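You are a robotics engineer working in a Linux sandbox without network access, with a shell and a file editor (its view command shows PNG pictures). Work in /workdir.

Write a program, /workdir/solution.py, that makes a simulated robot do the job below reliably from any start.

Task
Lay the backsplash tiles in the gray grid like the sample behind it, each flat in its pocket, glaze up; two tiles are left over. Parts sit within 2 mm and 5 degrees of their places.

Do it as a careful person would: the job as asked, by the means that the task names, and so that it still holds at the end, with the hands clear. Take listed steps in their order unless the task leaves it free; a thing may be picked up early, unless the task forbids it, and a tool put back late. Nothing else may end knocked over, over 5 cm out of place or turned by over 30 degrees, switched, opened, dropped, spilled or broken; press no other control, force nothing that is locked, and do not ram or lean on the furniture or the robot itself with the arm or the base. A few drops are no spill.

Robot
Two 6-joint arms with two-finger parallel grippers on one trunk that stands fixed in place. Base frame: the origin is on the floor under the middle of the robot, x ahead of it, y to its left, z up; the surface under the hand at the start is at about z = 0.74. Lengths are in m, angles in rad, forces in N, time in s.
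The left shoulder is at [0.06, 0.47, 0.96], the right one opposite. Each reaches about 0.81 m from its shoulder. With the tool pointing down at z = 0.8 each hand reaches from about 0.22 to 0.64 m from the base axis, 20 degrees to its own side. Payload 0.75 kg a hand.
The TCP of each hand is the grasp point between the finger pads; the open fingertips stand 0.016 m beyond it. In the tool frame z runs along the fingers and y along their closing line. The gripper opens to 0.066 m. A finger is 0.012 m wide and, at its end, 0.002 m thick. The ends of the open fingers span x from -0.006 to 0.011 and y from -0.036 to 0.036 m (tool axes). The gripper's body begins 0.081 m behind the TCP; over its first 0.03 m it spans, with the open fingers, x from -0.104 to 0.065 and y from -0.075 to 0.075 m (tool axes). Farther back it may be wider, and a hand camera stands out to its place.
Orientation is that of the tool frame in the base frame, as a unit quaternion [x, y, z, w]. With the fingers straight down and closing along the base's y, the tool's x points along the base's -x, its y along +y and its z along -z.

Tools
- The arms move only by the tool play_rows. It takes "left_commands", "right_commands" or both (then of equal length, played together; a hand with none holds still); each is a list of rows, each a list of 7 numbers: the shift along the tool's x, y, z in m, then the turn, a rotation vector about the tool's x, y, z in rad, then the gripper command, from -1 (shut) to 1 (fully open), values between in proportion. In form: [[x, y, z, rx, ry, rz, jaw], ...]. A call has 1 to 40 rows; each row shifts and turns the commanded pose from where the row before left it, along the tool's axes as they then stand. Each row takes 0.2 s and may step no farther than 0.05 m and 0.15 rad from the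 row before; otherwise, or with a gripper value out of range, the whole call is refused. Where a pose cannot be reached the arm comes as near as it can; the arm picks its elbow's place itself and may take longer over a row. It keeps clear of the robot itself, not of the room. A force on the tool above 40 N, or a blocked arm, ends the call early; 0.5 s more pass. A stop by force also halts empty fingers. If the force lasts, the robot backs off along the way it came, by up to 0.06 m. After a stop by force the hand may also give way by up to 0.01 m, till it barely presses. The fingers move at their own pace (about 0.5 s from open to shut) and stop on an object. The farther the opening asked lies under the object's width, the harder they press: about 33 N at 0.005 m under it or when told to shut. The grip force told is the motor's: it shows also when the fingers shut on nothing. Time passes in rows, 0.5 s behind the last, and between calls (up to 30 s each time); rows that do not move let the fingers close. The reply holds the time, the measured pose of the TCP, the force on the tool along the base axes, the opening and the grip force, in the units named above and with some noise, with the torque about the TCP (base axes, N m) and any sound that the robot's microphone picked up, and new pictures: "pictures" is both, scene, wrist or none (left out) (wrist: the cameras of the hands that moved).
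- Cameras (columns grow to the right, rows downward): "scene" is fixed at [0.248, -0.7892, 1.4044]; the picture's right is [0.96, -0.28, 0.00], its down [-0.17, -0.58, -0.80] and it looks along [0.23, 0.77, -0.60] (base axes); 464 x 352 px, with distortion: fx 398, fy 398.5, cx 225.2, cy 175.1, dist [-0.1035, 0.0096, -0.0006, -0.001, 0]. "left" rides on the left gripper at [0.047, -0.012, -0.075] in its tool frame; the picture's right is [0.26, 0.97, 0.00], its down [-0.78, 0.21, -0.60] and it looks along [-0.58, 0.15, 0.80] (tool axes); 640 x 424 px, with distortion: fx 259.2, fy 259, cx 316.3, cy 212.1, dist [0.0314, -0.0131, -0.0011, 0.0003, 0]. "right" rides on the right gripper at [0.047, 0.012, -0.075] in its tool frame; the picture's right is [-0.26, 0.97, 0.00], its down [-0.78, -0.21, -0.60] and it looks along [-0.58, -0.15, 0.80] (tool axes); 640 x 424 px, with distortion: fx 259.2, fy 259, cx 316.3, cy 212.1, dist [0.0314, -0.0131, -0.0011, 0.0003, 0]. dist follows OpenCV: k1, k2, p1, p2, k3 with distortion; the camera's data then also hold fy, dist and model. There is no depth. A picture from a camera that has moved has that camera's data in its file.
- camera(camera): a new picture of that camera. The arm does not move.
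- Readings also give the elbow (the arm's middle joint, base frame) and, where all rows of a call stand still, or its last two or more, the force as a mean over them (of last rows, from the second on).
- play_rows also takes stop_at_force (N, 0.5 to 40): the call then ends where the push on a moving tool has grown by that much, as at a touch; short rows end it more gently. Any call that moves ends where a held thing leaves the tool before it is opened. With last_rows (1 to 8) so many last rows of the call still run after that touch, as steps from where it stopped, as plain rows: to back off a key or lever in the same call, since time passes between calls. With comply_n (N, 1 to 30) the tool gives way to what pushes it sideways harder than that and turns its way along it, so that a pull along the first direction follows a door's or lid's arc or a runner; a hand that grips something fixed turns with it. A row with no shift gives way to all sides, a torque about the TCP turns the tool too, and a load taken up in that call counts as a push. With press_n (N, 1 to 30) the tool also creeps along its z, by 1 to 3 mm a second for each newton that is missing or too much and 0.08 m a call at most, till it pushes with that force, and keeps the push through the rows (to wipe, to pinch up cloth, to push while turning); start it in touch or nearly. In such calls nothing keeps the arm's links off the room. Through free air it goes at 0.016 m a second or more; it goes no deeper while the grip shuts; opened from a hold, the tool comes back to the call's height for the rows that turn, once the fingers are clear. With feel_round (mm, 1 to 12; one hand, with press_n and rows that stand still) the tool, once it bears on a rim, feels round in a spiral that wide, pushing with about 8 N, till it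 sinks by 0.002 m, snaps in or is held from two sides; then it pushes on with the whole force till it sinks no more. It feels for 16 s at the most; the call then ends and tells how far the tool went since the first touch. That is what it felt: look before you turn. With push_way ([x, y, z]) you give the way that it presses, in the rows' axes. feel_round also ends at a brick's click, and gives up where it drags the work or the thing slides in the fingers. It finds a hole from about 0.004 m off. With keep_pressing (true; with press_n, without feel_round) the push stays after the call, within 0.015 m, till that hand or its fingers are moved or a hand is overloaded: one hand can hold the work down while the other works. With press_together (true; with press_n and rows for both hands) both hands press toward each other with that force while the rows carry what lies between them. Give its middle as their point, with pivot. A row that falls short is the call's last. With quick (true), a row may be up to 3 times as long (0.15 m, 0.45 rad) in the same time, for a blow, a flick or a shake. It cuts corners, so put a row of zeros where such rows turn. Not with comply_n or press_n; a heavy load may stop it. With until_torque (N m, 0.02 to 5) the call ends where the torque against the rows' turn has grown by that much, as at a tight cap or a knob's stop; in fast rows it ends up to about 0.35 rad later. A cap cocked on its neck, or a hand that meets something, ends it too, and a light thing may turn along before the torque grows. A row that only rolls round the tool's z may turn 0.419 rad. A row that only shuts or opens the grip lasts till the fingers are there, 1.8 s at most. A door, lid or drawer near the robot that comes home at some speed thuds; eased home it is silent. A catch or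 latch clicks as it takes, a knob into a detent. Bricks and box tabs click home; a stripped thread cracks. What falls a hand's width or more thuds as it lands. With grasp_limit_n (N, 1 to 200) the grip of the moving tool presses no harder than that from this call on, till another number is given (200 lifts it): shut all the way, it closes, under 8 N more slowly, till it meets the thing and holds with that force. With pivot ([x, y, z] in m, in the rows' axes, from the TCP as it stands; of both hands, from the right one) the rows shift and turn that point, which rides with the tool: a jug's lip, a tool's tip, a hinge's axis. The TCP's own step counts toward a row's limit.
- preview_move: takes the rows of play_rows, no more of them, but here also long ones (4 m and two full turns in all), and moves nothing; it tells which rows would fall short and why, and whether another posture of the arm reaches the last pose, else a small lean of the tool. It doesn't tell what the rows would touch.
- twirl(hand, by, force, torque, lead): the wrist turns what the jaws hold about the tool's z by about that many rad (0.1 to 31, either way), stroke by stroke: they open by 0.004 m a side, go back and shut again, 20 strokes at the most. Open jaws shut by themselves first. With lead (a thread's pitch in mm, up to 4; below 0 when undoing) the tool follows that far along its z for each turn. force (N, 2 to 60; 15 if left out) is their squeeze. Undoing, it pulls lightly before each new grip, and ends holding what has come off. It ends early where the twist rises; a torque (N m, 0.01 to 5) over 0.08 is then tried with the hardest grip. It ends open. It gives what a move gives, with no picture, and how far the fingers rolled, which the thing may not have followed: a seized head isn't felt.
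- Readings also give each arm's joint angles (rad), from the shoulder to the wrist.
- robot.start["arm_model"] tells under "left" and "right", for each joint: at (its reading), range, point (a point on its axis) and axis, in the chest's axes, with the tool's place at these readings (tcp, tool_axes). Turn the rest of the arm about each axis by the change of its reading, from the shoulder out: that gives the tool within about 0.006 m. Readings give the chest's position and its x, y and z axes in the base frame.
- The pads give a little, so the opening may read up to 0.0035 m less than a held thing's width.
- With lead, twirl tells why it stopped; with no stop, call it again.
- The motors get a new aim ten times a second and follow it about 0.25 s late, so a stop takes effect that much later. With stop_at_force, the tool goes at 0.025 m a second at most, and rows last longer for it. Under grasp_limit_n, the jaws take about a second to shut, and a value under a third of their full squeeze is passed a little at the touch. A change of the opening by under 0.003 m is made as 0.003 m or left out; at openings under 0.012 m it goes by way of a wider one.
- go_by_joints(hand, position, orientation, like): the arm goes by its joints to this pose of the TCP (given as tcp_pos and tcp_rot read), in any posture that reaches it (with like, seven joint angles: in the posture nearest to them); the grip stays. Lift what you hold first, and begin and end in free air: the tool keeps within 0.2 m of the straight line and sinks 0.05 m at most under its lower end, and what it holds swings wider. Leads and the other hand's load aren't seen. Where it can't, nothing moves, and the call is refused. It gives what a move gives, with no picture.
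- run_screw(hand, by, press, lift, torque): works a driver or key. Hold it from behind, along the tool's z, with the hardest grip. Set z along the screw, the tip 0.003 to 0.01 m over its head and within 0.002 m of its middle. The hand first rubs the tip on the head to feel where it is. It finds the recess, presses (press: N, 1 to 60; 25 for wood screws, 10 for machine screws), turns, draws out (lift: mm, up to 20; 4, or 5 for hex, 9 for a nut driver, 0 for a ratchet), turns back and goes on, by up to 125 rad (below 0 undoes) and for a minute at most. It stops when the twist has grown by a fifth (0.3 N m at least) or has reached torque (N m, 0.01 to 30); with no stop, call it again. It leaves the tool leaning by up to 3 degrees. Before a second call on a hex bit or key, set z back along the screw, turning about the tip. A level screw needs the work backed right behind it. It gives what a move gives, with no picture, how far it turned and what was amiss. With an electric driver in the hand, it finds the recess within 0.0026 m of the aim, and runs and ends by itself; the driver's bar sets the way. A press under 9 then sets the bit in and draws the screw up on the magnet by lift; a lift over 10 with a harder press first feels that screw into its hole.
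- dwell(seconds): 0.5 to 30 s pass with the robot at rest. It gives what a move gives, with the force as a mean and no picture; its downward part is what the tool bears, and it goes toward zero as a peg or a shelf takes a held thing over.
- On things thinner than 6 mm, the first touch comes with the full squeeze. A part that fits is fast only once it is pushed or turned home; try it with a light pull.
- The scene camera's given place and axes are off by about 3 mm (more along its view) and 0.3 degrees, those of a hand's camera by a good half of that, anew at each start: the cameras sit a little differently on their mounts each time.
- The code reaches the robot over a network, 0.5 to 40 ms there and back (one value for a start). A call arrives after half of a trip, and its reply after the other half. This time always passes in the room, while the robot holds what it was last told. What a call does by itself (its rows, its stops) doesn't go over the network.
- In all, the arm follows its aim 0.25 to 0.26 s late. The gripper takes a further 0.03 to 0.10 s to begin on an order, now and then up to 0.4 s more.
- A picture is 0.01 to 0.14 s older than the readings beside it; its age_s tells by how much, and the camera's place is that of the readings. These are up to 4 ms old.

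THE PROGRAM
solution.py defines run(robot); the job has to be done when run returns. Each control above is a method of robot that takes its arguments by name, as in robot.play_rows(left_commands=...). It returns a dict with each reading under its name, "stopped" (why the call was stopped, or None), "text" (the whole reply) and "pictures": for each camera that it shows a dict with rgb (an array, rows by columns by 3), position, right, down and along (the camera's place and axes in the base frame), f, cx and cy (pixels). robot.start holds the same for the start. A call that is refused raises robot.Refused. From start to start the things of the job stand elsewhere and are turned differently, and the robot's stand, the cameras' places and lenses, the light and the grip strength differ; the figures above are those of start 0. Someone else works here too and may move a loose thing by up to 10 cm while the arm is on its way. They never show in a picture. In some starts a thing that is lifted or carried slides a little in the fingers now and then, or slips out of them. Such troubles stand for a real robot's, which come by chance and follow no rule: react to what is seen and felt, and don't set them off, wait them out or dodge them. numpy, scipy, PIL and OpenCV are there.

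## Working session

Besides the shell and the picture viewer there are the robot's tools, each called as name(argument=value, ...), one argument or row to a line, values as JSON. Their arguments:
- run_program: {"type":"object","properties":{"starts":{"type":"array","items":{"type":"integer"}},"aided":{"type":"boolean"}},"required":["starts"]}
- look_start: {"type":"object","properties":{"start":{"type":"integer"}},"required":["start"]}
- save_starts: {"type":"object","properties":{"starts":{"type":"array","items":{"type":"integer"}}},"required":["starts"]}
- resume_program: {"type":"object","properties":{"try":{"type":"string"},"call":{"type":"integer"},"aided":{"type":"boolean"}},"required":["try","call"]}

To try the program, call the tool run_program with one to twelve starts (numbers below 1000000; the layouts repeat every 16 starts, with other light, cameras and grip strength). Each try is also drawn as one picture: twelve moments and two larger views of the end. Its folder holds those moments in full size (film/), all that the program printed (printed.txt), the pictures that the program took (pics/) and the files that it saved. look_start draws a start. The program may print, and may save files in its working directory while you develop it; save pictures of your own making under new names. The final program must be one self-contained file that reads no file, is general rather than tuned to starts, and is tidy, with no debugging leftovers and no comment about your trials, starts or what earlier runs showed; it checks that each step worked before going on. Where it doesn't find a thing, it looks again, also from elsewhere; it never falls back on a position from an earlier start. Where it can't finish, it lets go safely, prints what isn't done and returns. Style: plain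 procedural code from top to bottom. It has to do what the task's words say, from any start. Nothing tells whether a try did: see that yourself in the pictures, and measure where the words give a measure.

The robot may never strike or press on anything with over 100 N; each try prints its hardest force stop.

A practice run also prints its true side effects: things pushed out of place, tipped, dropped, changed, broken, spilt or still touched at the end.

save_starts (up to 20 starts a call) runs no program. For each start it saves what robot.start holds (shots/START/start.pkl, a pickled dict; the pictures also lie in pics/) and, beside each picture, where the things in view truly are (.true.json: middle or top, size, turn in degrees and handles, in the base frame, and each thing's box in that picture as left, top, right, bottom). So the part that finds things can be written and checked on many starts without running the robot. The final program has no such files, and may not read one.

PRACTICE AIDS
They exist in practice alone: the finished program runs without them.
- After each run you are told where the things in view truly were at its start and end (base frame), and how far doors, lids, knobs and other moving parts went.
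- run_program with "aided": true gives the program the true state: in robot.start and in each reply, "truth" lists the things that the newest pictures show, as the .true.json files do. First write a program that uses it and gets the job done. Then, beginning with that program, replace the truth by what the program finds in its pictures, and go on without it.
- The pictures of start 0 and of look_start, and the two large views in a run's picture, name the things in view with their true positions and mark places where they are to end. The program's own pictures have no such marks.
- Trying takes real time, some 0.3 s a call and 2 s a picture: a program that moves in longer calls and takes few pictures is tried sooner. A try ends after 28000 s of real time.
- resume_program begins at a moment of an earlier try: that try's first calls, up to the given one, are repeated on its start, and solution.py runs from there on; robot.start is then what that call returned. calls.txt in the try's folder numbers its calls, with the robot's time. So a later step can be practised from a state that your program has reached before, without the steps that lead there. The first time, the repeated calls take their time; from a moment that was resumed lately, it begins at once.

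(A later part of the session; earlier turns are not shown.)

```bash
cd /workdir; cat src/d_plan.py
```

```text
# ---------------------------------------------------------------- room for the hand
DEPTH = 0.004           # the fingertips hold a tile this far below its top
CARRY = 0.782           # the lowest point of hand and load between places
TILTS = (0.05, 0.15, 0.25, 0.33, 0.4, 0.47, 0.54, 0.6)
BODY = np.array([[x, y, -0.081] for x in (-0.104, -0.06, -0.02, 0.02, 0.065) for y in np.linspace(-0.075, 0.075, 7)]
                + [[0.07, y, -0.058] for y in (-0.04, 0, 0.04)]
                + [[x, y, -0.15] for x in (-0.09, 0, 0.07) for y in (-0.07, 0, 0.07)])
FINGER_POINTS = np.vstack(FINGER + [FINGER_EDGES[:, 1]])


def hand_points(opening, tips=True):
    finger = FINGER_POINTS[tips | (FINGER_POINTS[:, 2] < 0)] + [0, opening / 2, 0]
    return np.vstack([BODY, finger, finger * [1, -1, 1]])


def corners(half, z=-THICK):
    return np.array([[a * half[0], b * half[1], z] for a in (-1, 1) for b in (-1, 1)])


def obstacles(job, skip=None):
    """What stands on the table, as boxes: the pose of the top's middle, and half sizes with a margin."""
    boxes = [(tile["pose"], tile["half"] + 0.003) for tile in job["tiles"]
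             if not tile["laid"] and not any(tile is other for other in [skip, *in_hand(job)])]
    boxes.append((raised(job["grid"], THICK if laid(job) else RIB), BOARD + 0.003))
    for front, top in ((-0.05, 0.05), (-0.025, 0.1), (0.004, 0.157)):
        boxes.append((job["sample"] @ pose(p=(0, (0.1 + front) / 2, top)), np.array([0.136, (0.1 - front) / 2])))
    return np.array([inv(on_table(T, T[2, 3])) for T, _ in boxes]), np.array([half for _, half in boxes])


def headroom(boxes, points):
    """The least height of the points above whatever lies under them."""
    local = np.einsum("bij,pj->bpi", boxes[0][:, :3, :3], points) + boxes[0][:, None, :3, 3]
    over = (abs(local[..., :2]) < boxes[1][:, None]).all(2)
    return min(points[:, 2].min() - TABLE, local[over, 2].min(initial=1.0))


def laid(job):
    return [tile["pocket"] for tile in job["tiles"] if tile["laid"]]


def in_hand(job):
    return [arm["held"]["tile"] for arm in job["arms"].values() if arm["held"]]


def over_laid(job, points):
    """Which of these points in the room lie over the cells of laid tiles."""
    local = carry(inv(job["grid"]), points) / PITCH
    cells = np.clip(np.floor([5 + local[:, 0], 3 - local[:, 1]]).astype(int), 0, [[9], [5]])
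    return np.isin(cell_owners()[cells[0], cells[1]], laid(job))


def reachable(q, margin=1.0):
    room = margin * np.array([0.05, 0.02, 0.3, 0.05, 0.05, 0.06])
    return (q > LOW + room).all() and (q < HIGH - room).all()


def can_stand(arm, boxes, T, opening, tips=True, margin=1.0):
    """The joint angles for a tool pose, if the arm reaches it and can lift from it, and the hand has room."""
    q = joints_for(arm, T)
    fine = (reachable(q, margin) and reachable(joints_for(arm, raised(T, 0.035), q), margin)
            and (T[:3, 3] - HAND * T[:3, 2])[0] > 0.2 and headroom(boxes, carry(T, hand_points(opening, tips))) > 0.003)
    return q if fine else None


# ---------------------------------------------------------------- choosing how to carry a tile
def quarter_turns(T, half):
    """The tile's frames whose y side fits between the fingers."""
    turned = [(T @ pose(rz(k * np.pi / 2)), half[::-1] if k % 2 else half) for k in range(4)]
    return [(frame, size) for frame, size in turned if 2 * size[1] < OPEN - 0.008]


def grip_pose(half, tilt, back=0.0, skew=0.0, roll=0.0, depth=DEPTH):
    """The tool in a tile's frame, with the fingers leaning by tilt and set back from the middle."""
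    R = rx(roll) @ rz(skew) @ leaning(0, tilt)
    along = -back * (half[0] - 0.008) - np.interp(tilt, [0.05, 0.5], [0.0045, 0.001])
    return pose(R, [along, 0, -depth] - R @ TIP[0])


def opening_for(half, skew=0.0):
    return (2 * half[1] + 0.01 * abs(np.sin(skew))) / np.cos(skew) + 0.014


def holds(job, T, half, skip, tips=True, rough=False):
    """The ways to hold a tile that lies at T, by kind of grip. Rough ones lie askew, and serve only to drag it."""
    boxes, found = obstacles(job, skip), {}
    twists = [(skew, roll) for skew in np.arange(-0.8, 0.9, 0.2) for roll in (0, -0.1, 0.1)] if rough else [(0, 0)]
    for arm in job["arms"].values():
        for frame, size in quarter_turns(T, half):
            for tilt in TILTS[1::2] if rough else TILTS:
                for back in (0, 0.45, 0.9)[:3 - rough] if size[0] > 0.02 else (0,):
                    for skew, roll in twists:
                        grip = grip_pose(size, tilt, back, skew, roll, DEPTH + 0.0012 * rough)
                        opening = opening_for(size, skew)
                        q = can_stand(arm, boxes, frame @ grip, opening, tips) if opening < 0.07 else None
                        if q is not None:
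                            cost = (np.interp(tilt, [0, 0.4, 0.47, 0.6], [0.6, 0, 0.1, 0.9]) + 50 * back * size[0]
                                    + 6 * abs(skew) + 8 * abs(roll) + 0.01 / (HIGH[1] - q[1]))
                            found.setdefault((arm["hand"], *size.round(4), tilt, back), []).append(
                                dict(arm=arm, frame=frame, half=size, grip=grip, q=q, cost=cost, opening=min(OPEN, opening)))
    return found


def easiest(found):
    return min((way for ways in found.values() for way in ways), key=lambda way: way["cost"], default=None)


def swing(a, b):
    return 0.15 * abs(a["q"] - b["q"]).max()


def crowding(job, way):
    """How many of the two fingers come down beside a laid tile."""
    tips = np.array([[way["grip"][0, 3] + x, side * (way["half"][1] + 0.008), 0] for side in (-1, 1) for x in (-0.004, 0.01)])
    return over_laid(job, carry(way["frame"], tips)).reshape(2, 2).any(1).sum()


def pocket_holds(job, k):
    middle, half = seat(k)
    found = holds(job, job["grid"] @ middle, half, None, tips=False)
    for ways in found.values():
        for way in ways:
            way["cost"] += 0.8 * crowding(job, way)
    return found


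def disc(radius):
    return np.array([[r * np.cos(a), r * np.sin(a), 0] for r in (0, radius / 2, radius) for a in np.arange(0, 6.28, 0.35)])


def free_spots(job, tile):
    """Places on the near part of the table with room for the tile and the fingers, nearest to the middle first."""
    boxes, room = obstacles(job, tile), disc(np.linalg.norm(tile["half"]) + 0.012)
    spots = [np.array([x, y, TABLE + 0.005]) for x in np.arange(0.32, 0.56, 0.03) for y in np.arange(-0.3, 0.31, 0.03)]
    spots.sort(key=lambda spot: np.hypot(spot[0] - 0.33, spot[1]))
    return [spot for spot in spots if headroom(boxes, room + spot) > 0]


def stop_over(job, tile, takes, lays):
    """A way to take the tile and a place to set it down, from where it can go on to its pocket."""
    boxes, plans = obstacles(job, tile), []
    firsts = [way for hand in SIDE for way in
              sorted((way for key in takes if key[0] == hand for way in takes[key]), key=lambda way: way["cost"])[:2]]
    seconds = sorted((way for ways in lays.values() for way in ways), key=lambda way: way["cost"])[:12]
    for spot in free_spots(job, tile):
        for yaw in np.arange(0, 6.28, np.pi / 6):
            T = flat(spot[0], spot[1], yaw, FLOOR)
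            for take in firsts:
                q = can_stand(take["arm"], boxes, T @ take["grip"], take["opening"], margin=2)
                if q is None:
                    continue
                put = dict(take, frame=T, q=q)
                onward = next((lay["cost"] for lay in seconds for frame, size in quarter_turns(T, take["half"])
                               if np.allclose(size, lay["half"])
                               and can_stand(lay["arm"], boxes, frame @ lay["grip"], lay["opening"], margin=3) is not None), None)
                if onward is not None:
                    plans.append((take["cost"] + swing(take, put) + onward, take, put))
        if len(plans) > 40:
            break
    return min(plans, key=lambda plan: plan[0]) if plans else None


def plan_move(job, tile):
    """How to take a tile and where to bring it: (take, put, whether put is its pocket), or None."""
    lays = pocket_holds(job, tile["pocket"])
    takes = holds(job, tile["pose"], tile["half"], tile)
    if not lays or not takes:
        return None
    direct = min(((lay["cost"] + swing(take, lay), take, lay) for key in lays for lay in lays[key]
                  for take in takes.get(key, [])), key=lambda plan: plan[0], default=None)
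    if direct is None or direct[0] > easiest(lays)["cost"] + 2.0 + 2 * tile["stops"]:
        staged = stop_over(job, tile, takes, lays)
        if staged:
            return staged[1], staged[2], False
    return direct and (direct[1], direct[2], True)


# ---------------------------------------------------------------- getting about
def travel(job, arm, T):
    """Go to a tool pose: up, then level and low across the table, drawn in where something is in the way."""
    points = hand_points(arm["width"])
    if arm["held"]:
        points = np.vstack([points, carry(arm["held"]["part"], corners(arm["held"]["half"]))])
    boxes = obstacles(job)
    up = np.array([0, -1.0, 0, 0, 1, 0])

    def lowest(q):
        return carry(tool_at(arm, q), points)[:, 2].min()

    rise = straight(arm, raised(tool_at(arm), max(0, CARRY - lowest(arm["q"]))))
    first, last = rise[-1], joints_for(arm, raised(T, max(0, CARRY - lowest(joints_for(arm, T)))))
    parts = np.linspace(0, 1, 3 + int(abs((last - first) * [10, 10, 10, 7, 7, 7]).max()))[1:-1]
    for draw_in, over in ((0, 0), (0.2, 0), (0.4, 0), (0.6, 0), (0.4, 0.05), (0.5, 0.1), (0.6, 0.16)):
        route = []
        for part in parts:
            bump = np.sin(np.pi * part) ** 0.6
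            q = first + (last - first) * part + bump * draw_in * np.array([0, -0.5, 1, 0, -0.5, 0])
            level = lowest(first) + (lowest(last) - lowest(first)) * part + bump * over
            for _ in range(2):
                q = q + up * np.clip((level - lowest(q)) * 0.01 / (lowest(q + 0.01 * up) - lowest(q)), -0.3, 0.3)
            route.append(np.clip(q, LOW, HIGH))
        if min(headroom(boxes, carry(tool_at(arm, q), points)) for q in route) > 0.01:
            break
    trace("travel", draw_in, over, len(parts))  #dbg
    if not follow(job, arm, rise + route + [last] + straight(arm, T, last)[:-1] + [joints_for(arm, T)], 0.04, learn=0):
        return False
    set_aim(job, arm, arm["aim"])
    return abs(miss(arm, np.eye(4), T)[:3]).max() < 0.015


def park(job, arm):
    side = SIDE[arm["hand"]]
    T = pose(leaning(-0.6 * side, 0), (0.28, 0.36 * side, 0.95))
    return np.linalg.norm(tool_at(arm)[:3, 3] - T[:3, 3]) < 0.03 or travel(job, arm, T)


def make_way(job, arm):
    """Park the other arm."""
    return all(park(job, other) for other in job["arms"].values() if other is not arm)
```

```bash
cd /workdir; cat src/e_survey.py; cat src/g_run.py
```

```text
# ---------------------------------------------------------------- getting to know the scene
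# Where a hand looks from, for the left one: heading, tilt, distance.
GRID_VIEWS = [(-0.8, 0.45, 0.32), (-0.9, 0.15, 0.24), (-1.6, 0.6, 0.22), (-2.2, 0.1, 0.26), (-0.2, 0.1, 0.28),
              (0.0, 0.7, 0.24), (0.7, 0.35, 0.24)]
# The same for the table, with the spot (x, y) that it looks at.
TABLE_VIEWS = [(0.62, 0.22, -0.6, 0.6, 0.27), (0.45, 0.2, -0.9, 0.4, 0.28), (0.54, 0.36, -0.5, 0.45, 0.28)]
MORE_VIEWS = [(0.68, 0.34, -0.4, 0.75, 0.25), (0.38, 0.36, -1.2, 0.2, 0.25), (0.35, 0.05, -1.2, 0.3, 0.25),
              (0.58, 0.08, -1.0, 0.6, 0.25), (0.5, 0.25, 0.6, 0.3, 0.22), (0.74, 0.18, -0.8, 0.85, 0.3)]


def look_at(job, arm, x, y, heading, tilt, distance, room=0.02):
    """A picture of a spot on the table, from as near to the wanted viewpoint as the arm gets. None if it can't."""
    R = leaning(heading * SIDE[arm["hand"]], tilt)
    T = pose(R, [x, y, FLOOR] - R @ (arm["mount"][:3, 3] + distance * np.array([-0.3, 0, 0.954])))
    inward = (shoulder(arm["hand"]) - T[:3, 3]) * [1, 1, 0]
    boxes = obstacles(job)
    if not arm["held"]:
        arm["jaw"] = 1.0
    for part in np.arange(0, 0.4, 0.04):
        place = pose(p=part * inward) @ T
        if (reachable(joints_for(arm, place), 2) and (place[:3, 3] - HAND * place[:3, 2])[0] > 0.2
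                and headroom(boxes, carry(place, hand_points(OPEN))) > room):
            return look(job, arm) if make_way(job, arm) and travel(job, arm, place) else None
    return None


def unlike(tile, new):
    """How much two sightings differ in colour."""
    a, b = tile["tint"], new["tint"]
    return np.linalg.norm(tile["looks"] - new["looks"]) + (np.linalg.norm(a[:2] / a[2] - b[:2] / b[2]) if a[2] * b[2] else 0.1)


def note_tiles(job, view):
    """Update the list of loose tiles from a view. Returns those that it shows."""
    found, seen = loose_tiles(view), []
    for near in (True, False):
        for new in [new for new in found if "tile" not in new]:
            alike = [tile for tile in job["tiles"] if not tile["laid"] and np.allclose(tile["half"], new["half"])
                     and not any(tile is other for other in seen) and not any(tile is other for other in in_hand(job))]
            if near:
                alike = [tile for tile in alike if np.linalg.norm(tile["pose"][:2, 3] - new["pose"][:2, 3]) < 0.015]
            else:
                alike = [tile for tile in alike if unlike(tile, new) < 0.6 and (job["wanted"] or is_gone(view, tile))]
            if alike:
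                tile = new["tile"] = min(alike, key=lambda tile: unlike(tile, new) - 0.06 * tile["lost"])
                if not near or tile["lost"] or new["weight"] > 0.6 * tile["weight"]:
                    tile.update(pose=new["pose"], weight=new["weight"], lost=False)
                tile["samples"].append(new["looks"])
                tile.update(looks=np.median(tile["samples"], 0), tint=tile["tint"] + new["tint"])
                seen.append(tile)
            elif not near and not job["wanted"]:
                seen.append(dict(new, samples=[new["looks"]], pocket=None, laid=False, lost=False, waits=False,
                                 stops=0, tries=0))
                job["tiles"].append(seen[-1])
    return seen


def is_gone(view, tile):
    """Whether the view shows bare table where the tile was."""
    colour, table = glaze_colour(view, tile["pose"], tile["half"]), table_colour(view)
    return colour is not None and table is not None and np.linalg.norm(hues(colour) - hues(table)) < 0.12


def first_sight(job):
    """Find the grid, and the sample if it shows, in the pictures that the hands take where they start."""
    for hand in ("right", "left"):
        arm = job["arms"][hand]
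        view = arm["lens"] = look(job, arm)
        mount = fit_mount([view], arm["nominal"])
        if mount is not None:
            arm["mount"] = arm["camera"] = mount
        view["pose"] = camera_at(arm, view["q"])
        fit = find_grid(job, view, job["grid"], *((0.08, 16) if job["places"] else (0.25, 180)))
        if fit:
            job["places"] = job["places"] or [on_table(view["pose"] @ fit["pose"], FLOOR)]
            note_sighting(job, arm, view, fit)
            calibrate(job)
            note_sample(job, dict(view, pose=job["grid"] @ inv(fit["pose"])))
    for arm in job["arms"].values():
        set_aim(job, arm, aim_for(arm, arm["q"], np.zeros(6)))


def note_sample(job, view):
    stand = find_sample(view)
    if stand is not None:
        job["sample"] = stand
        for k, seen in sample_colours(view, stand).items():
            job["glazes"].setdefault(k, []).append(seen)
    return stand is not None


def study(job, arm):
    """Look at the grid and the table from many sides: this calibrates the arm and finds the tiles on its side."""
    side, views, count = SIDE[arm["hand"]], [], 0
    for spec in GRID_VIEWS + TABLE_VIEWS:
        spot = (job["grid"][0, 3], job["grid"][1, 3], *spec) if len(spec) == 3 else (spec[0], spec[1] * side, *spec[2:])
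        view = look_at(job, arm, *spot, room=0.02 if count > 2 else 0.04)
        if view is None:
            continue
        views.append(view)
        fit = job["places"] and find_grid(job, view, job["grid"], 0.06, 12)
        if not fit and len(spec) == 3:
            fit = find_grid(job, view, job["grid"], 0.2, 180)
        trace("study", spec, fit and (fit["count"], round(fit["share"], 2)))  #dbg
        if fit:
            place = on_table(view["pose"] @ fit["pose"], FLOOR)
            if not job["places"] or np.linalg.norm(place[:2, 3] - job["grid"][:2, 3]) > (0.015 if count > 2 else 0.04):
                job["places"].append(place)
            note_sighting(job, arm, view, fit)
            count += 1
            if count < 4:
                calibrate(job)
    mount = fit_mount(views, arm["nominal"]) if views else None
    if count < 3 or mount is None:
        return False
    arm["mount"] = mount
    misfit = calibrate(job)
    trace("calibrated", misfit, np.degrees(arm["offsets"]), untwist(inv(arm["mount"]) @ arm["camera"]) * 1000)  #dbg
    for view in views:
        view["pose"] = camera_at(arm, view["q"])
        note_tiles(job, view)
    job["views"] += views
    return np.median(misfit) < 6


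def read_sample(job):
    """Place the sample and read its colours, from the views taken so far and, if need be, from more."""
    def enough():
        readings = [job["glazes"].get(k, []) for k in range(len(POCKETS))]
        return all(readings) and sum(all(washed for _, washed in reading) for reading in readings) < 3

    for view in sorted(job["views"], key=lambda view: -view["pose"][0, 2])[:4]:
        if note_sample(job, view) and enough():
            return True
    for hand, aside, distance in (("left", 0, 0.3), ("right", 0, 0.3), ("right", -0.1, 0.2), ("left", 0.1, 0.2)):
        view = look_at(job, job["arms"][hand], job["sample"][0, 3] + 0.04, job["sample"][1, 3] + aside, -0.35, 0.9, distance)
        if view is not None and note_sample(job, view) and enough():
            return True
    return len(job["glazes"]) == len(POCKETS)


def side_hues(job, tile):
    """The hues of a tile's sides, after a nearer look at them if they have hardly been seen."""
    x, y = tile["pose"][:2, 3]
    for heading in (-0.6, 0.2, -1.4):
        if tile["tint"][2] < 3:
            view = look_at(job, job["arms"]["left" if y > 0 else "right"], x, y, heading, 0.9, 0.19)
            if view is not None:
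                note_tiles(job, view)
    return tile["tint"][:2] / tile["tint"][2] if tile["tint"][2] else tile["looks"][:2]


def match_tiles(job):
    """Give each pocket the tile of its shape that looks most like the sample's."""
    tiles = job["tiles"]
    glazes = np.array([np.median([seen for seen, washed in readings if not washed] or [seen for seen, _ in readings], 0)
                       for _, readings in sorted(job["glazes"].items())])
    cost = np.array([[np.linalg.norm(glaze - tile["looks"]) + 100 * (abs(np.sort(seat(k)[1]) - np.sort(tile["half"])).max() > 0.001)
                      for tile in tiles] for k, glaze in enumerate(glazes)]).reshape(len(POCKETS), -1)
    for k, glaze in enumerate(glazes):
        # Between near colours, such as cream and white, it tells on which side of their mean each one lies.
        rivals = np.flatnonzero(cost[k] < min(cost[k].min(initial=1), 0.3) + 0.2)
        lean = glaze[:2] - glazes[np.linalg.norm(glazes - glaze, axis=1) < 0.25, :2].mean(0)
        if len(rivals) > 1 and np.linalg.norm(lean) > 0.015:
            seen = np.array([side_hues(job, tiles[n]) for n in rivals])
            cost[k, rivals] = cost[k].min() - (seen - seen.mean(0)) @ lean / np.linalg.norm(lean)
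            trace("rivals", k, lean, seen.tolist(), [true_name(job, tiles[n]) for n in rivals])  #dbg
    for k, n in zip(*linear_sum_assignment(cost)):
        trace("match", k, glazes[k], tiles[n]["looks"], round(cost[k, n], 2), tiles[n]["pose"][:2, 3], true_name(job, tiles[n]))  #dbg
        if cost[k, n] < 0.75:
            tiles[n]["pocket"] = k
            job["wanted"].append(tiles[n])


def search_table(job, done, first):
    """Look over the table from more places, with this hand first, till done() holds."""
    for hand in sorted(SIDE, key=lambda hand: hand != first):
        for x, y, *how in MORE_VIEWS + TABLE_VIEWS:
            if done():
                return True
            view = look_at(job, job["arms"][hand], x, y * SIDE[hand], *how)
            if view is not None:
                note_tiles(job, view)
    return done()


def survey(job):
    """Find the grid, the sample and the tiles. Returns what is amiss, or None."""
    first_sight(job)
    for hand in ("right", "left"):
        if not study(job, job["arms"][hand]) and not study(job, job["arms"][hand]):
            return "the grid could not be measured"
    if not read_sample(job):
        return "the sample could not be read"
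    fewer = "left" if 2 * sum(tile["pose"][1, 3] > job["grid"][1, 3] for tile in job["tiles"]) <= len(job["tiles"]) else "right"
    search_table(job, lambda: len(job["tiles"]) >= len(POCKETS) + SPARE, fewer)
    match_tiles(job)
    job["views"] = []
    return None


# ---------------------------------------------------------------- the job
def find_again(job, tile):
    """Look for a tile that is not where it was: round that place first, then all over the table."""
    x, y = tile["pose"][:2, 3]
    hand = "left" if y > 0 else "right"
    for heading, tilt, distance in ((-0.6, 0.5, 0.22), (0.3, 0.6, 0.28), (-1.4, 0.6, 0.28)):
        view = look_at(job, job["arms"][hand], x, y, heading, tilt, distance)
        if view is not None:
            note_tiles(job, view)
        if not tile["lost"]:
            return True
    return search_table(job, lambda: not tile["lost"], hand)


def advance(job, tile):
    """Do the next step that brings this tile toward its pocket."""
    if tile["lost"] and not find_again(job, tile):
        return
    if not pocket_holds(job, tile["pocket"]):
        shift = wanted_shift(job)
        if shift is not None:
            pull_grid(job, shift)
        return
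    plan = plan_move(job, tile)
    trace("=====", true_name(job, tile), plan and (plan[0]["arm"]["hand"], plan[0]["half"], round(plan[0]["cost"], 1), round(plan[1]["cost"], 1), plan[2]))  #dbg
    if plan is None:
        if tile["waits"]:
            drag(job, tile)
        tile["waits"] = True
        return
    first, second, direct = plan
    if take(job, tile, first):
        in_grid = inv(job["grid"]) @ second["frame"]
        if not direct:
            set_down(job, first["arm"], second["frame"])
        elif lay(job, tile, second):
            good = make_good(job, tile, dict(second, frame=job["grid"] @ in_grid))
            trace("good", good, true_offset(job, tile))  #dbg
    empty_hand(job, first["arm"])


def urgency(tile):
    """Inner pockets come first, while the fingers have room round them."""
    column, row, width, height = POCKETS[tile["pocket"]]
    return tile["waits"], tile["tries"] // 4, (column == 0) + (row == 0) + (column + width == 8) + (row + height == 4), width * height


def run(robot):
    job = dict(robot=robot, arms={hand: new_arm(robot.start, hand) for hand in SIDE}, sightings=[], places=[], views=[],
               grid=flat(0.48, 0, 0, FLOOR), sample=flat(0.68, -0.05, -np.pi / 2, TABLE), glazes={}, tiles=[], wanted=[])
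    take_readings(job, robot.start)
    print(survey(job), len(job["tiles"]), len(job["wanted"]))
    shift = wanted_shift(job)
    if shift is not None:
        pull_grid(job, shift)
    while True:
        left = [tile for tile in job["wanted"] if not tile["laid"] and tile["tries"] < 6]
        if not left:
            break
        tile = min(left, key=urgency)
        tile["tries"] += 1
        advance(job, tile)
    for arm in job["arms"].values():
        park(job, arm)
```

```bash
cd /workdir; cat src/f_work.py
```

```text
# ---------------------------------------------------------------- taking a tile
def nearest_frame(T, half, wanted):
    """The frame of a tile at T that is turned most like the wanted one."""
    period = np.pi / 2 if np.isclose(half[0], half[1]) else np.pi
    return T @ pose(rz(period * np.round(wrap(yaw_of(wanted) - yaw_of(T)) / period)))


def well_seen(fit):
    return fit["share"] > 0.6 and fit["sides"][::2].max() > 0.3 and fit["sides"][1::2].max() > 0.2


def vantage(job, way, skip):
    """A tool pose above a grip, from where the camera sees the tile well and from another side than at the grip."""
    arm, frame, boxes = way["arm"], way["frame"], obstacles(job, skip)
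    outline = carry(frame, tile_edges(np.ones(3), way["half"] + 0.004)[0])

    def slant(T):
        eye = (T @ arm["mount"])[:3, 3] - frame[:3, 3]
        return eye[:2] / eye[2]

    def worth(T):
        q = joints_for(arm, T)
        sight = sample(arm["lens"]["free"], project(arm["lens"], carry(inv(T @ arm["mount"]), outline))) > 5
        fine = reachable(q) and abs(q - way["q"]).max() < 1 and headroom(boxes, carry(T, hand_points(OPEN))) > 0.01
        return 5 * fine + 2 * min(sight.mean(), 0.8) + min(0.45, np.linalg.norm(slant(T) - slant(raised(frame, 0.012) @ way["grip"])))

    return max((pose(p=frame[:3, :2] @ [ahead, aside] + [0, 0, 0.04]) @ frame @ way["grip"]
                for ahead in (0, -0.025, 0.03, 0.055) for aside in (0, -0.045, 0.045)), key=worth)


def sight_tile(job, tile, way):
    """Look at a loose tile from two places, ending right above the grip. Returns its frame, or None."""
    arm, half = way["arm"], way["half"]
    arm["jaw"] = 1.0
    if not (make_way(job, arm) and travel(job, arm, vantage(job, way, tile))):
        return None
    was, first = tile["pose"], look(job, arm)
    seen = any(tile is other for other in note_tiles(job, first))
    frame = nearest_frame(tile["pose"] @ inv(was) @ way["frame"], half, way["frame"])
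    fit = fit_tile([first], frame, half, [0.005, 0.005, 0.002, 0.005, 0.005, 0.05], search=8 if seen else 24)
    trace("first", seen, round(fit["share"], 2), fit["sides"], untwist(inv(way["frame"]) @ fit["pose"]) * 1000)  #dbg
    moved = untwist(inv(way["frame"]) @ fit["pose"])
    tile["lost"] = not seen and not well_seen(fit)
    if not well_seen(fit) or np.linalg.norm(moved[:2]) > 0.015 or abs(moved[5]) > 0.15:
        return None
    if not follow(job, arm, straight(arm, raised(on_table(fit["pose"], way["frame"][2, 3]), 0.014) @ way["grip"])):
        return None
    fit = fit_tile([first, look(job, arm)], fit["pose"], half, [0.002, 0.002, 0.003, 0.005, 0.005, 0.02], search=12)
    trace("second", round(fit["share"], 2), fit["sides"], untwist(inv(way["frame"]) @ fit["pose"]) * 1000)  #dbg
    return on_table(fit["pose"], fit["pose"][2, 3]) if well_seen(fit) else None


def take(job, tile, way):
    """Close the fingers on a loose tile. Returns whether they hold it."""
    arm, part, frame = way["arm"], inv(way["grip"]), sight_tile(job, tile, way)
    if frame is None:
        return False
    set_opening(job, arm, way["opening"], rest=0)
    if not (follow(job, arm, straight(arm, raised(frame, 0.003) @ way["grip"]))
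            and settle(job, arm, part, raised(frame, 0.0015), np.array([0.0015, 0.001, 0.0015, 0.015, 0.03, 0.02]))
            and sink(job, arm, part, frame[2, 3])):
        return False
    trace("down", miss(arm, inv(way["grip"]), frame) * 1000)  #dbg
    relax(job, arm)
    set_opening(job, arm, 0, rest=4)
    trace("shut", arm["width"], arm["squeeze"], miss(arm, inv(way["grip"]), frame) * 1000)  #dbg
    grasp = squared(inv(tool_at(arm)) @ frame)
    arm["held"] = dict(tile=tile, half=way["half"], grasp=grasp, part=grasp)
    arm["load"] = 2200 * THICK * 4 * way["half"].prod()
    return gripped(arm)


def squared(part):
    """A held tile's frame in the tool's as the pads leave it: amid the fingers and square to them."""
    turn = np.arctan2(part[2, 0], part[0, 0])
    return pose(ry(-turn) @ np.diag([1.0, -1, -1]), part[:3, 3] * [1, 0, 1])


def gripped(arm):
    return abs(arm["width"] + 0.0012 - 2 * arm["held"]["half"][1]) < 0.003


def let_go(job, arm, opening):
    """Open the fingers, and note the tile as lying right under where it was held."""
    held = arm["held"]
    upright = pose(rz(np.pi / 2 * (held["half"][0] < held["half"][1])))
    held["tile"].update(pose=on_table(tool_at(arm) @ held["part"] @ upright, FLOOR), weight=0)
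    relax(job, arm)
    arm["held"], arm["load"] = None, 0.0
    set_opening(job, arm, opening, rest=3)


def see_held(arm, view):
    """Measure anew how the tile sits in the fingers: first as it was taken, then as if it had slid."""
    held, tool = arm["held"], tool_at(arm, view["q"])
    for x, z, pitch, search in ((0.0015, 0.0008, 0.01, 8), (0.005, 0.003, 0.15, 36)):
        fit = fit_tile([view], tool @ held["grasp"], held["half"], [x, 0.0003, z, 0.005, pitch, 0.005], search=search)
        trace("held", round(fit["share"], 2), fit["sides"], untwist(inv(tool @ held["grasp"]) @ fit["pose"]) * 1000)  #dbg
        if fit["share"] > 0.7 and fit["sides"][::2].max() > 0.5:
            held["part"] = inv(tool) @ fit["pose"]
            if search > 8:
                held["grasp"] = squared(held["part"])
            return True
    return False


def set_down(job, arm, frame):
    """Put the held tile on the table at this place. Returns whether it lies there."""
    held = arm["held"]
    if not (travel(job, arm, raised(frame, CARRY - TABLE) @ inv(held["part"])) and gripped(arm)):
        return False
    see_held(arm, look(job, arm))
    follow(job, arm, straight(arm, raised(frame, 0.006) @ inv(held["part"])))
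    sink(job, arm, held["part"], FLOOR)
    trace("set down", miss(arm, held["part"], frame) * 1000)  #dbg
    if miss(arm, held["part"], frame)[2] < -0.007 or not gripped(arm):
        return False
    let_go(job, arm, opening_for(held["half"]))
    held["tile"]["stops"] += 1
    return True


def empty_hand(job, arm):
    """After a step has failed: put down what the hand still holds, or note that it has lost it."""
    held = arm["held"]
    if not held:
        return
    places = [flat(x, y, yaw, FLOOR) for x, y, _ in free_spots(job, held["tile"]) for yaw in np.arange(0, 6.28, np.pi / 6)]
    boxes, tried = obstacles(job), []
    for frame in places:
        if not gripped(arm) or len(tried) > 3:
            break
        q = can_stand(arm, boxes, frame @ inv(held["part"]), OPEN, tips=False, margin=2)
        if q is not None and all(np.linalg.norm(frame[:2, 3] - spot) > 0.08 for spot in tried):
            tried.append(frame[:2, 3])
            if set_down(job, arm, frame):
                return
    let_go(job, arm, OPEN)
    held["tile"]["lost"] = True


def drag(job, tile):
    """Draw a tile that no straight grip reaches toward the arm, in a skew grip and barely lifted."""
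    way = easiest(holds(job, tile["pose"], tile["half"], tile, rough=True))
    trace("drag", way and (way["arm"]["hand"], way["cost"]))  #dbg
    if way is None:
        return
    arm, boxes = way["arm"], obstacles(job, tile)
    inward = (shoulder(arm["hand"]) - tile["pose"][:3, 3]) * [1, 1, 0]
    shifts = [rz(turn) @ inward * length / np.linalg.norm(inward) for length in (0.07, 0.04) for turn in (0, 0.4, -0.4, 0.8, -0.8)]
    ring = tile["pose"][:3, 3] + disc(np.linalg.norm(tile["half"])) - [0, 0, 0.005]
    shift = next((shift for shift in shifts if headroom(boxes, ring + shift) > 0), shifts[5])
    take(job, tile, way)
    if arm["held"]:
        end = pose(p=shift) @ tool_at(arm)
        route = straight(arm, raised(tool_at(arm), 0.004))
        route += straight(arm, raised(end, 0.004), route[-1], 0.008)
        follow(job, arm, route + straight(arm, end, route[-1]), 0.012)
        trace("dragged", arm["width"], shift)  #dbg
        let_go(job, arm, OPEN)
        tile["lost"] = True


# ---------------------------------------------------------------- laying a tile
def see_grid(job, view, covers=(), guess=None, without=None):
    """Measure the grid anew in a near view: about the guess, about its last place, then farther round.

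    Returns its pose, or None."""
    eye = inv(view["pose"])
    covers = [(eye @ T, half) for T, half in covers]
    filled = [k for k in laid(job) if k != without]
    for start, shift, turn, search in [(guess, 0.0015, 0.004, 12), (job["grid"], 0.004, 0.012, 26), (None, 0.002, 0.006, 14)]:
        if search == 14:
            found = find_grid(job, view, job["grid"], 0.13, 48, covers)
            trace("grid searched", found and (found["count"], round(found["share"], 2)))  #dbg
            start = found and on_table(view["pose"] @ found["pose"], FLOOR)
        if start is None:
            continue
        fit = fit_grid(view, eye @ start, [shift, shift, shift * 0.6, 0.003, 0.003, turn], (2, 1.5, 1.5), filled, covers, search)
        trace("grid", search, fit["count"], round(fit["share"], 2), untwist(inv(start) @ view["pose"] @ fit["pose"]) * 1000)  #dbg
        if fit["count"] >= 40 and fit["share"] > 0.66:
            job["grid"] = on_table(view["pose"] @ fit["pose"], FLOOR)
            return view["pose"] @ fit["pose"]
    return None


def seek_grid(job, arm):
    """Look for the grid from farther off."""
    for spec in GRID_VIEWS:
        view = look_at(job, arm, *job["grid"][:2, 3], *spec)
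        if view is not None:
            covers = [(inv(arm["mount"]) @ arm["held"]["part"], arm["held"]["half"])] if arm["held"] else []
            fit = find_grid(job, view, job["grid"], 0.16, 180, covers)
            if fit:
                job["grid"] = on_table(view["pose"] @ fit["pose"], FLOOR)
                return True
    return False


def sight_pocket(job, arm, guess=None):
    """Look at the held tile and at the grid under it. Returns the grid's pose, or None."""
    view = look(job, arm)
    if not (gripped(arm) and see_held(arm, view)):
        return None
    return see_grid(job, view, [(tool_at(arm, view["q"]) @ arm["held"]["part"], arm["held"]["half"])], guess)


def hover(job, arm, in_grid):
    """Carry the held tile till it is seen to hang over its pocket. Returns the grid's pose, or None."""
    for _ in range(3):
        tool = job["grid"] @ in_grid @ inv(arm["held"]["part"])
        if can_stand(arm, obstacles(job), tool, 2 * arm["held"]["half"][1], tips=False, margin=0.3) is None:
            return None
        if not travel(job, arm, raised(tool, 0.022)):
            return None
        grid = sight_pocket(job, arm)
        if grid is None and not (gripped(arm) and seek_grid(job, arm)):
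            return None
        if grid is not None and np.linalg.norm(miss(arm, arm["held"]["part"], grid @ in_grid)[:2]) < 0.012:
            return grid
    return None


def lay(job, tile, way):
    """Line the held tile up with its pocket by sight, lower it between the ribs and let go."""
    arm, crowded = way["arm"], crowding(job, way)
    in_grid, under = inv(job["grid"]) @ way["frame"], pose(p=(0, 0, -THICK))
    allowed = np.array([0.00035, 0.00035, 0.0012, 0.015, 0.02, 0.0004 / way["half"].max()])
    grid = hover(job, arm, in_grid)
    for attempt in range(4):
        if grid is None:
            return False
        part, target = arm["held"]["part"] @ under, grid @ in_grid @ under
        way_down = sinking(arm, part)
        slope = way_down[:2] / way_down[2]
        above = pose(p=(*(0.003 * slope + cheat(job, tile)), 0.0065))
        if attempt == 0:
            follow(job, arm, straight(arm, raised(target, 0.016) @ inv(part)))
            settle(job, arm, part, raised(target, 0.016), np.array([0.001, 0.001, 0.002, 0.03, 0.03, 0.02]), tries=4)
        follow(job, arm, straight(arm, target @ above @ inv(part)), learn=0)
        settle(job, arm, part, target @ above, 2.5 * allowed, slope, 3)
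        grid = sight_pocket(job, arm, grid)
        if grid is None:
            return False
        part, target = arm["held"]["part"] @ under, grid @ in_grid @ under
        if not settle(job, arm, part, target @ above, allowed, slope, 10) and attempt < 3:
            continue
        landed = sink(job, arm, part, target[2, 3] + 0.002)
        trace("landed" if landed else "blocked", miss(arm, part, target) * 1000, true_offset(job, tile))  #dbg
        if landed or attempt >= 2 or cheat(job, tile).any():
            break
    let_go(job, arm, 2 * way["half"][1] + (0.0016 if crowded else 0.005))
    trace("released", crowded, arm["width"], miss(arm, part, target) * 1000, true_offset(job, tile))  #dbg
    tile["laid"] = True
    follow(job, arm, straight(arm, raised(tool_at(arm), 0.012)), learn=0)
    return True


def see_seat(job, tile, way):
    """How a tile lies in its pocket, from two views: its pose in the pocket's frame, or None."""
    arm, (middle, half), views = way["arm"], seat(tile["pocket"]), []
    arm["jaw"] = 1.0
    for place in (raised(way["frame"], 0.024) @ way["grip"], vantage(job, way, None)):
        if not (make_way(job, arm) and travel(job, arm, place)):
            return None
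        view = look(job, arm)
        grid = see_grid(job, view, [(job["grid"] @ middle, half + 0.002)], without=tile["pocket"])
        if grid is None:
            return None
        views.append(dict(view, pose=inv(grid @ middle) @ view["pose"]))
    others = [(inv(middle) @ seat(k)[0], seat(k)[1] - 0.002) for k in laid(job) if k != tile["pocket"]]
    home = fit_tile(views, np.eye(4), half, [0.0005, 0.0005, 0.0003, 0.003, 0.003, 0.01], (2, 2, 1.5), others=others)
    free = fit_tile(views, pose(p=(0, 0, 0.001)), half, [0.002, 0.002, 0.0015, 0.08, 0.08, 0.03], search=12, others=others)
    for fit in (home, free):  #dbg
        trace("seat", round(fit["share"], 2), fit["sides"], untwist(fit["pose"]) * 1000, carry(fit["pose"], corners(half, 0))[:, 2] * 1000, true_offset(job, tile))  #dbg
    fit = home if home["share"] > free["share"] - 0.06 or carry(free["pose"], corners(half, 0))[:, 2].max() < 0.002 else free
    return fit["pose"] if well_seen(fit) else None


def wipe(job, tile, side, along):
    """Brush with shut fingers, just above the laid tiles, against one side of a tile that rests on a rib."""
    middle, half = seat(tile["pocket"])
    out = SIDES[side]
    point = out * (abs(out[:2]) @ half) + along * np.cross(out, [0, 0, 1.0]) * (abs(out[1::-1]) @ half)
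    edge = middle @ pose(rz(side * np.pi / 2), point)
    boxes, ways = obstacles(job), []
    for arm in job["arms"].values():
        for turn in np.arange(0, 6.28, np.pi / 4):
            for tilt in TILTS:
                grip = pose(rz(turn)) @ grip_pose(half, tilt, depth=-0.0012)
                ends = [job["grid"] @ edge @ pose(p=(x, 0, 0)) @ grip for x in (0.014, -0.005)]
                q = [can_stand(arm, boxes, T, 0, tips=False, margin=0.5) for T in ends]
                if q[0] is not None and q[1] is not None:
                    ways.append((abs(np.cos(turn)) + tilt + 0.2 * abs(q[0] - arm["q"]).max(), arm, grip))
    if not ways:
        return
    _, arm, grip = min(ways, key=lambda way: way[0])
    start, end = edge @ pose(p=(0.014, 0, 0)), edge @ pose(p=(-0.005, 0, 0))
    set_opening(job, arm, 0, rest=0)
    if not (make_way(job, arm) and travel(job, arm, raised(job["grid"] @ start, 0.02) @ grip)):
        return
    grid = see_grid(job, look(job, arm), [(job["grid"] @ middle, half + 0.002)], without=tile["pocket"])
    if grid is None or np.linalg.norm(miss(arm, inv(grip), grid @ start)[:2]) > 0.012:
        return
    follow(job, arm, straight(arm, raised(grid @ start, 0.003) @ grip))
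    sink(job, arm, inv(grip), (grid @ start)[2, 3])
    trace("wipe from", miss(arm, inv(grip), grid @ start) * 1000)  #dbg
    follow(job, arm, straight(arm, grid @ end @ grip, step=0.004), 0.004, learn=0)
    trace("wipe to", miss(arm, inv(grip), grid @ end) * 1000)  #dbg


def make_good(job, tile, way):
    """See that a laid tile lies flat in its pocket, and brush it in if it doesn't. Returns whether it does."""
    in_grid, half, done = inv(job["grid"]) @ way["frame"], seat(tile["pocket"])[1], np.zeros((4, 2))
    for _ in range(7):
        lie = see_seat(job, tile, dict(way, frame=job["grid"] @ in_grid))
        if lie is None:
            return False
        if carry(lie, corners(half, 0))[:, 2].max() < 0.002:
            return True
        # The side, and its end, that stands highest and farthest out over a rib.
        ends = np.array([[out * (abs(out[:2]) @ half) + along * np.cross(out, [0, 0, 1.0]) * (abs(out[1::-1]) @ half)
                          for along in (-1, 1)] for out in SIDES]) - [0, 0, THICK]
        off = carry(lie, ends) - ends
        score = (off * SIDES[:, None]).sum(2) + 0.3 * off[..., 2] - 0.0008 * done
        side, end = np.unravel_index(score.argmax(), score.shape)
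        trace("wipe", side, end, (score * 1000).ravel())  #dbg
        done[side] += 1
        wipe(job, tile, side, (2 * end - 1) * min(0.6, abs(score[side, 0] - score[side, 1]) / 0.003))
    return False


# ---------------------------------------------------------------- drawing the grid within reach
def hardest_pocket(job, shift):
    """The cost of the best grip at the worst empty pocket, were the grid shifted so."""
    moved = dict(job, grid=pose(p=shift) @ job["grid"])
    ways = [easiest(holds(moved, moved["grid"] @ seat(k)[0], seat(k)[1], None, tips=False))
            for k in range(len(POCKETS)) if k not in laid(job)]
    return max(way["cost"] if way else 9 for way in ways)


def wanted_shift(job):
    """The least shift of the grid, over free table, that brings its empty pockets within reach. None if none helps."""
    boxes = [part[:-4] for part in obstacles(job)]
    outline = carry(job["grid"], tile_edges(np.ones(3), BOARD + 0.008)[0]) - [0, 0, 0.005]
    best = hardest_pocket(job, np.zeros(3)) - 0.3, None
    for length in (0.02, 0.032, 0.042, 0.07, 0.1):
        if best[0] < (1.7 if length < 0.05 else 8):
            break
        for bearing in np.radians([180, 158, 202, 135, 225]):
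            shift = length * np.array([np.cos(bearing), np.sin(bearing), 0])
            cost = hardest_pocket(job, shift) + 0.6 * (headroom(boxes, outline + shift) < 0)
            best = (cost, shift) if cost < best[0] else best
    return best[1]


def pull_grid(job, shift):
    """Pinch a rib between empty pockets and slide the grid by this shift."""
    boxes, ways, toward = obstacles(job), [], shift / np.linalg.norm(shift)
    around = np.array([[x, y, 0] for x in (-0.016, 0.014) for y in (-0.013, 0.013)])
    for point, along in zip(*rib_points([0.5])):
        for turn in (0, np.pi):
            rib = pose(rz(np.arctan2(along[1], along[0]) + turn), point)
            lever = job["grid"][:3, :3] @ point
            if over_laid(job, carry(job["grid"] @ rib, around)).any():
                continue
            for arm in job["arms"].values():
                for tilt in TILTS[:6]:
                    grip = grip_pose(np.zeros(2), tilt, depth=0)
                    if all(can_stand(arm, boxes, pose(p=part * shift) @ job["grid"] @ rib @ grip, 0.016, False, 2) is not None for part in (0, 1)):
                        ways.append((3 * abs(np.cross(lever, toward)[2]) - lever @ toward + 0.05 * tilt, arm, rib, grip))
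    if not ways:
        return
    _, arm, rib, grip = min(ways, key=lambda way: way[0])
    set_opening(job, arm, 0.016, rest=0)
    if not (make_way(job, arm) and travel(job, arm, raised(job["grid"] @ rib, 0.03) @ grip)):
        return
    grid = see_grid(job, look(job, arm))
    if grid is None or np.linalg.norm(miss(arm, inv(grip), grid @ rib)[:2]) > 0.012:
        seek_grid(job, arm)
        return
    follow(job, arm, straight(arm, raised(grid @ rib, 0.006) @ grip))
    settle(job, arm, inv(grip), raised(grid @ rib, 0.005), np.array([0.002, 0.001, 0.002, 0.03, 0.03, 0.03]))
    sink(job, arm, inv(grip), (grid @ rib)[2, 3] - 0.0005)
    relax(job, arm)
    set_opening(job, arm, 0, rest=4)
    trace("pinched", arm["width"], miss(arm, inv(grip), grid @ rib) * 1000, shift)  #dbg
    follow(job, arm, straight(arm, pose(p=shift) @ tool_at(arm), step=0.006), 0.006, learn=0)
    trace("pulled", arm["width"], miss(arm, inv(grip), pose(p=shift) @ grid @ rib) * 1000)  #dbg
    relax(job, arm)
    set_opening(job, arm, 0.012, rest=4)
    job["grid"] = pose(p=shift) @ job["grid"]
    seek_grid(job, arm)
    trace("now", untwist(inv(pose(p=shift) @ grid) @ job["grid"]) * 1000)  #dbg
```

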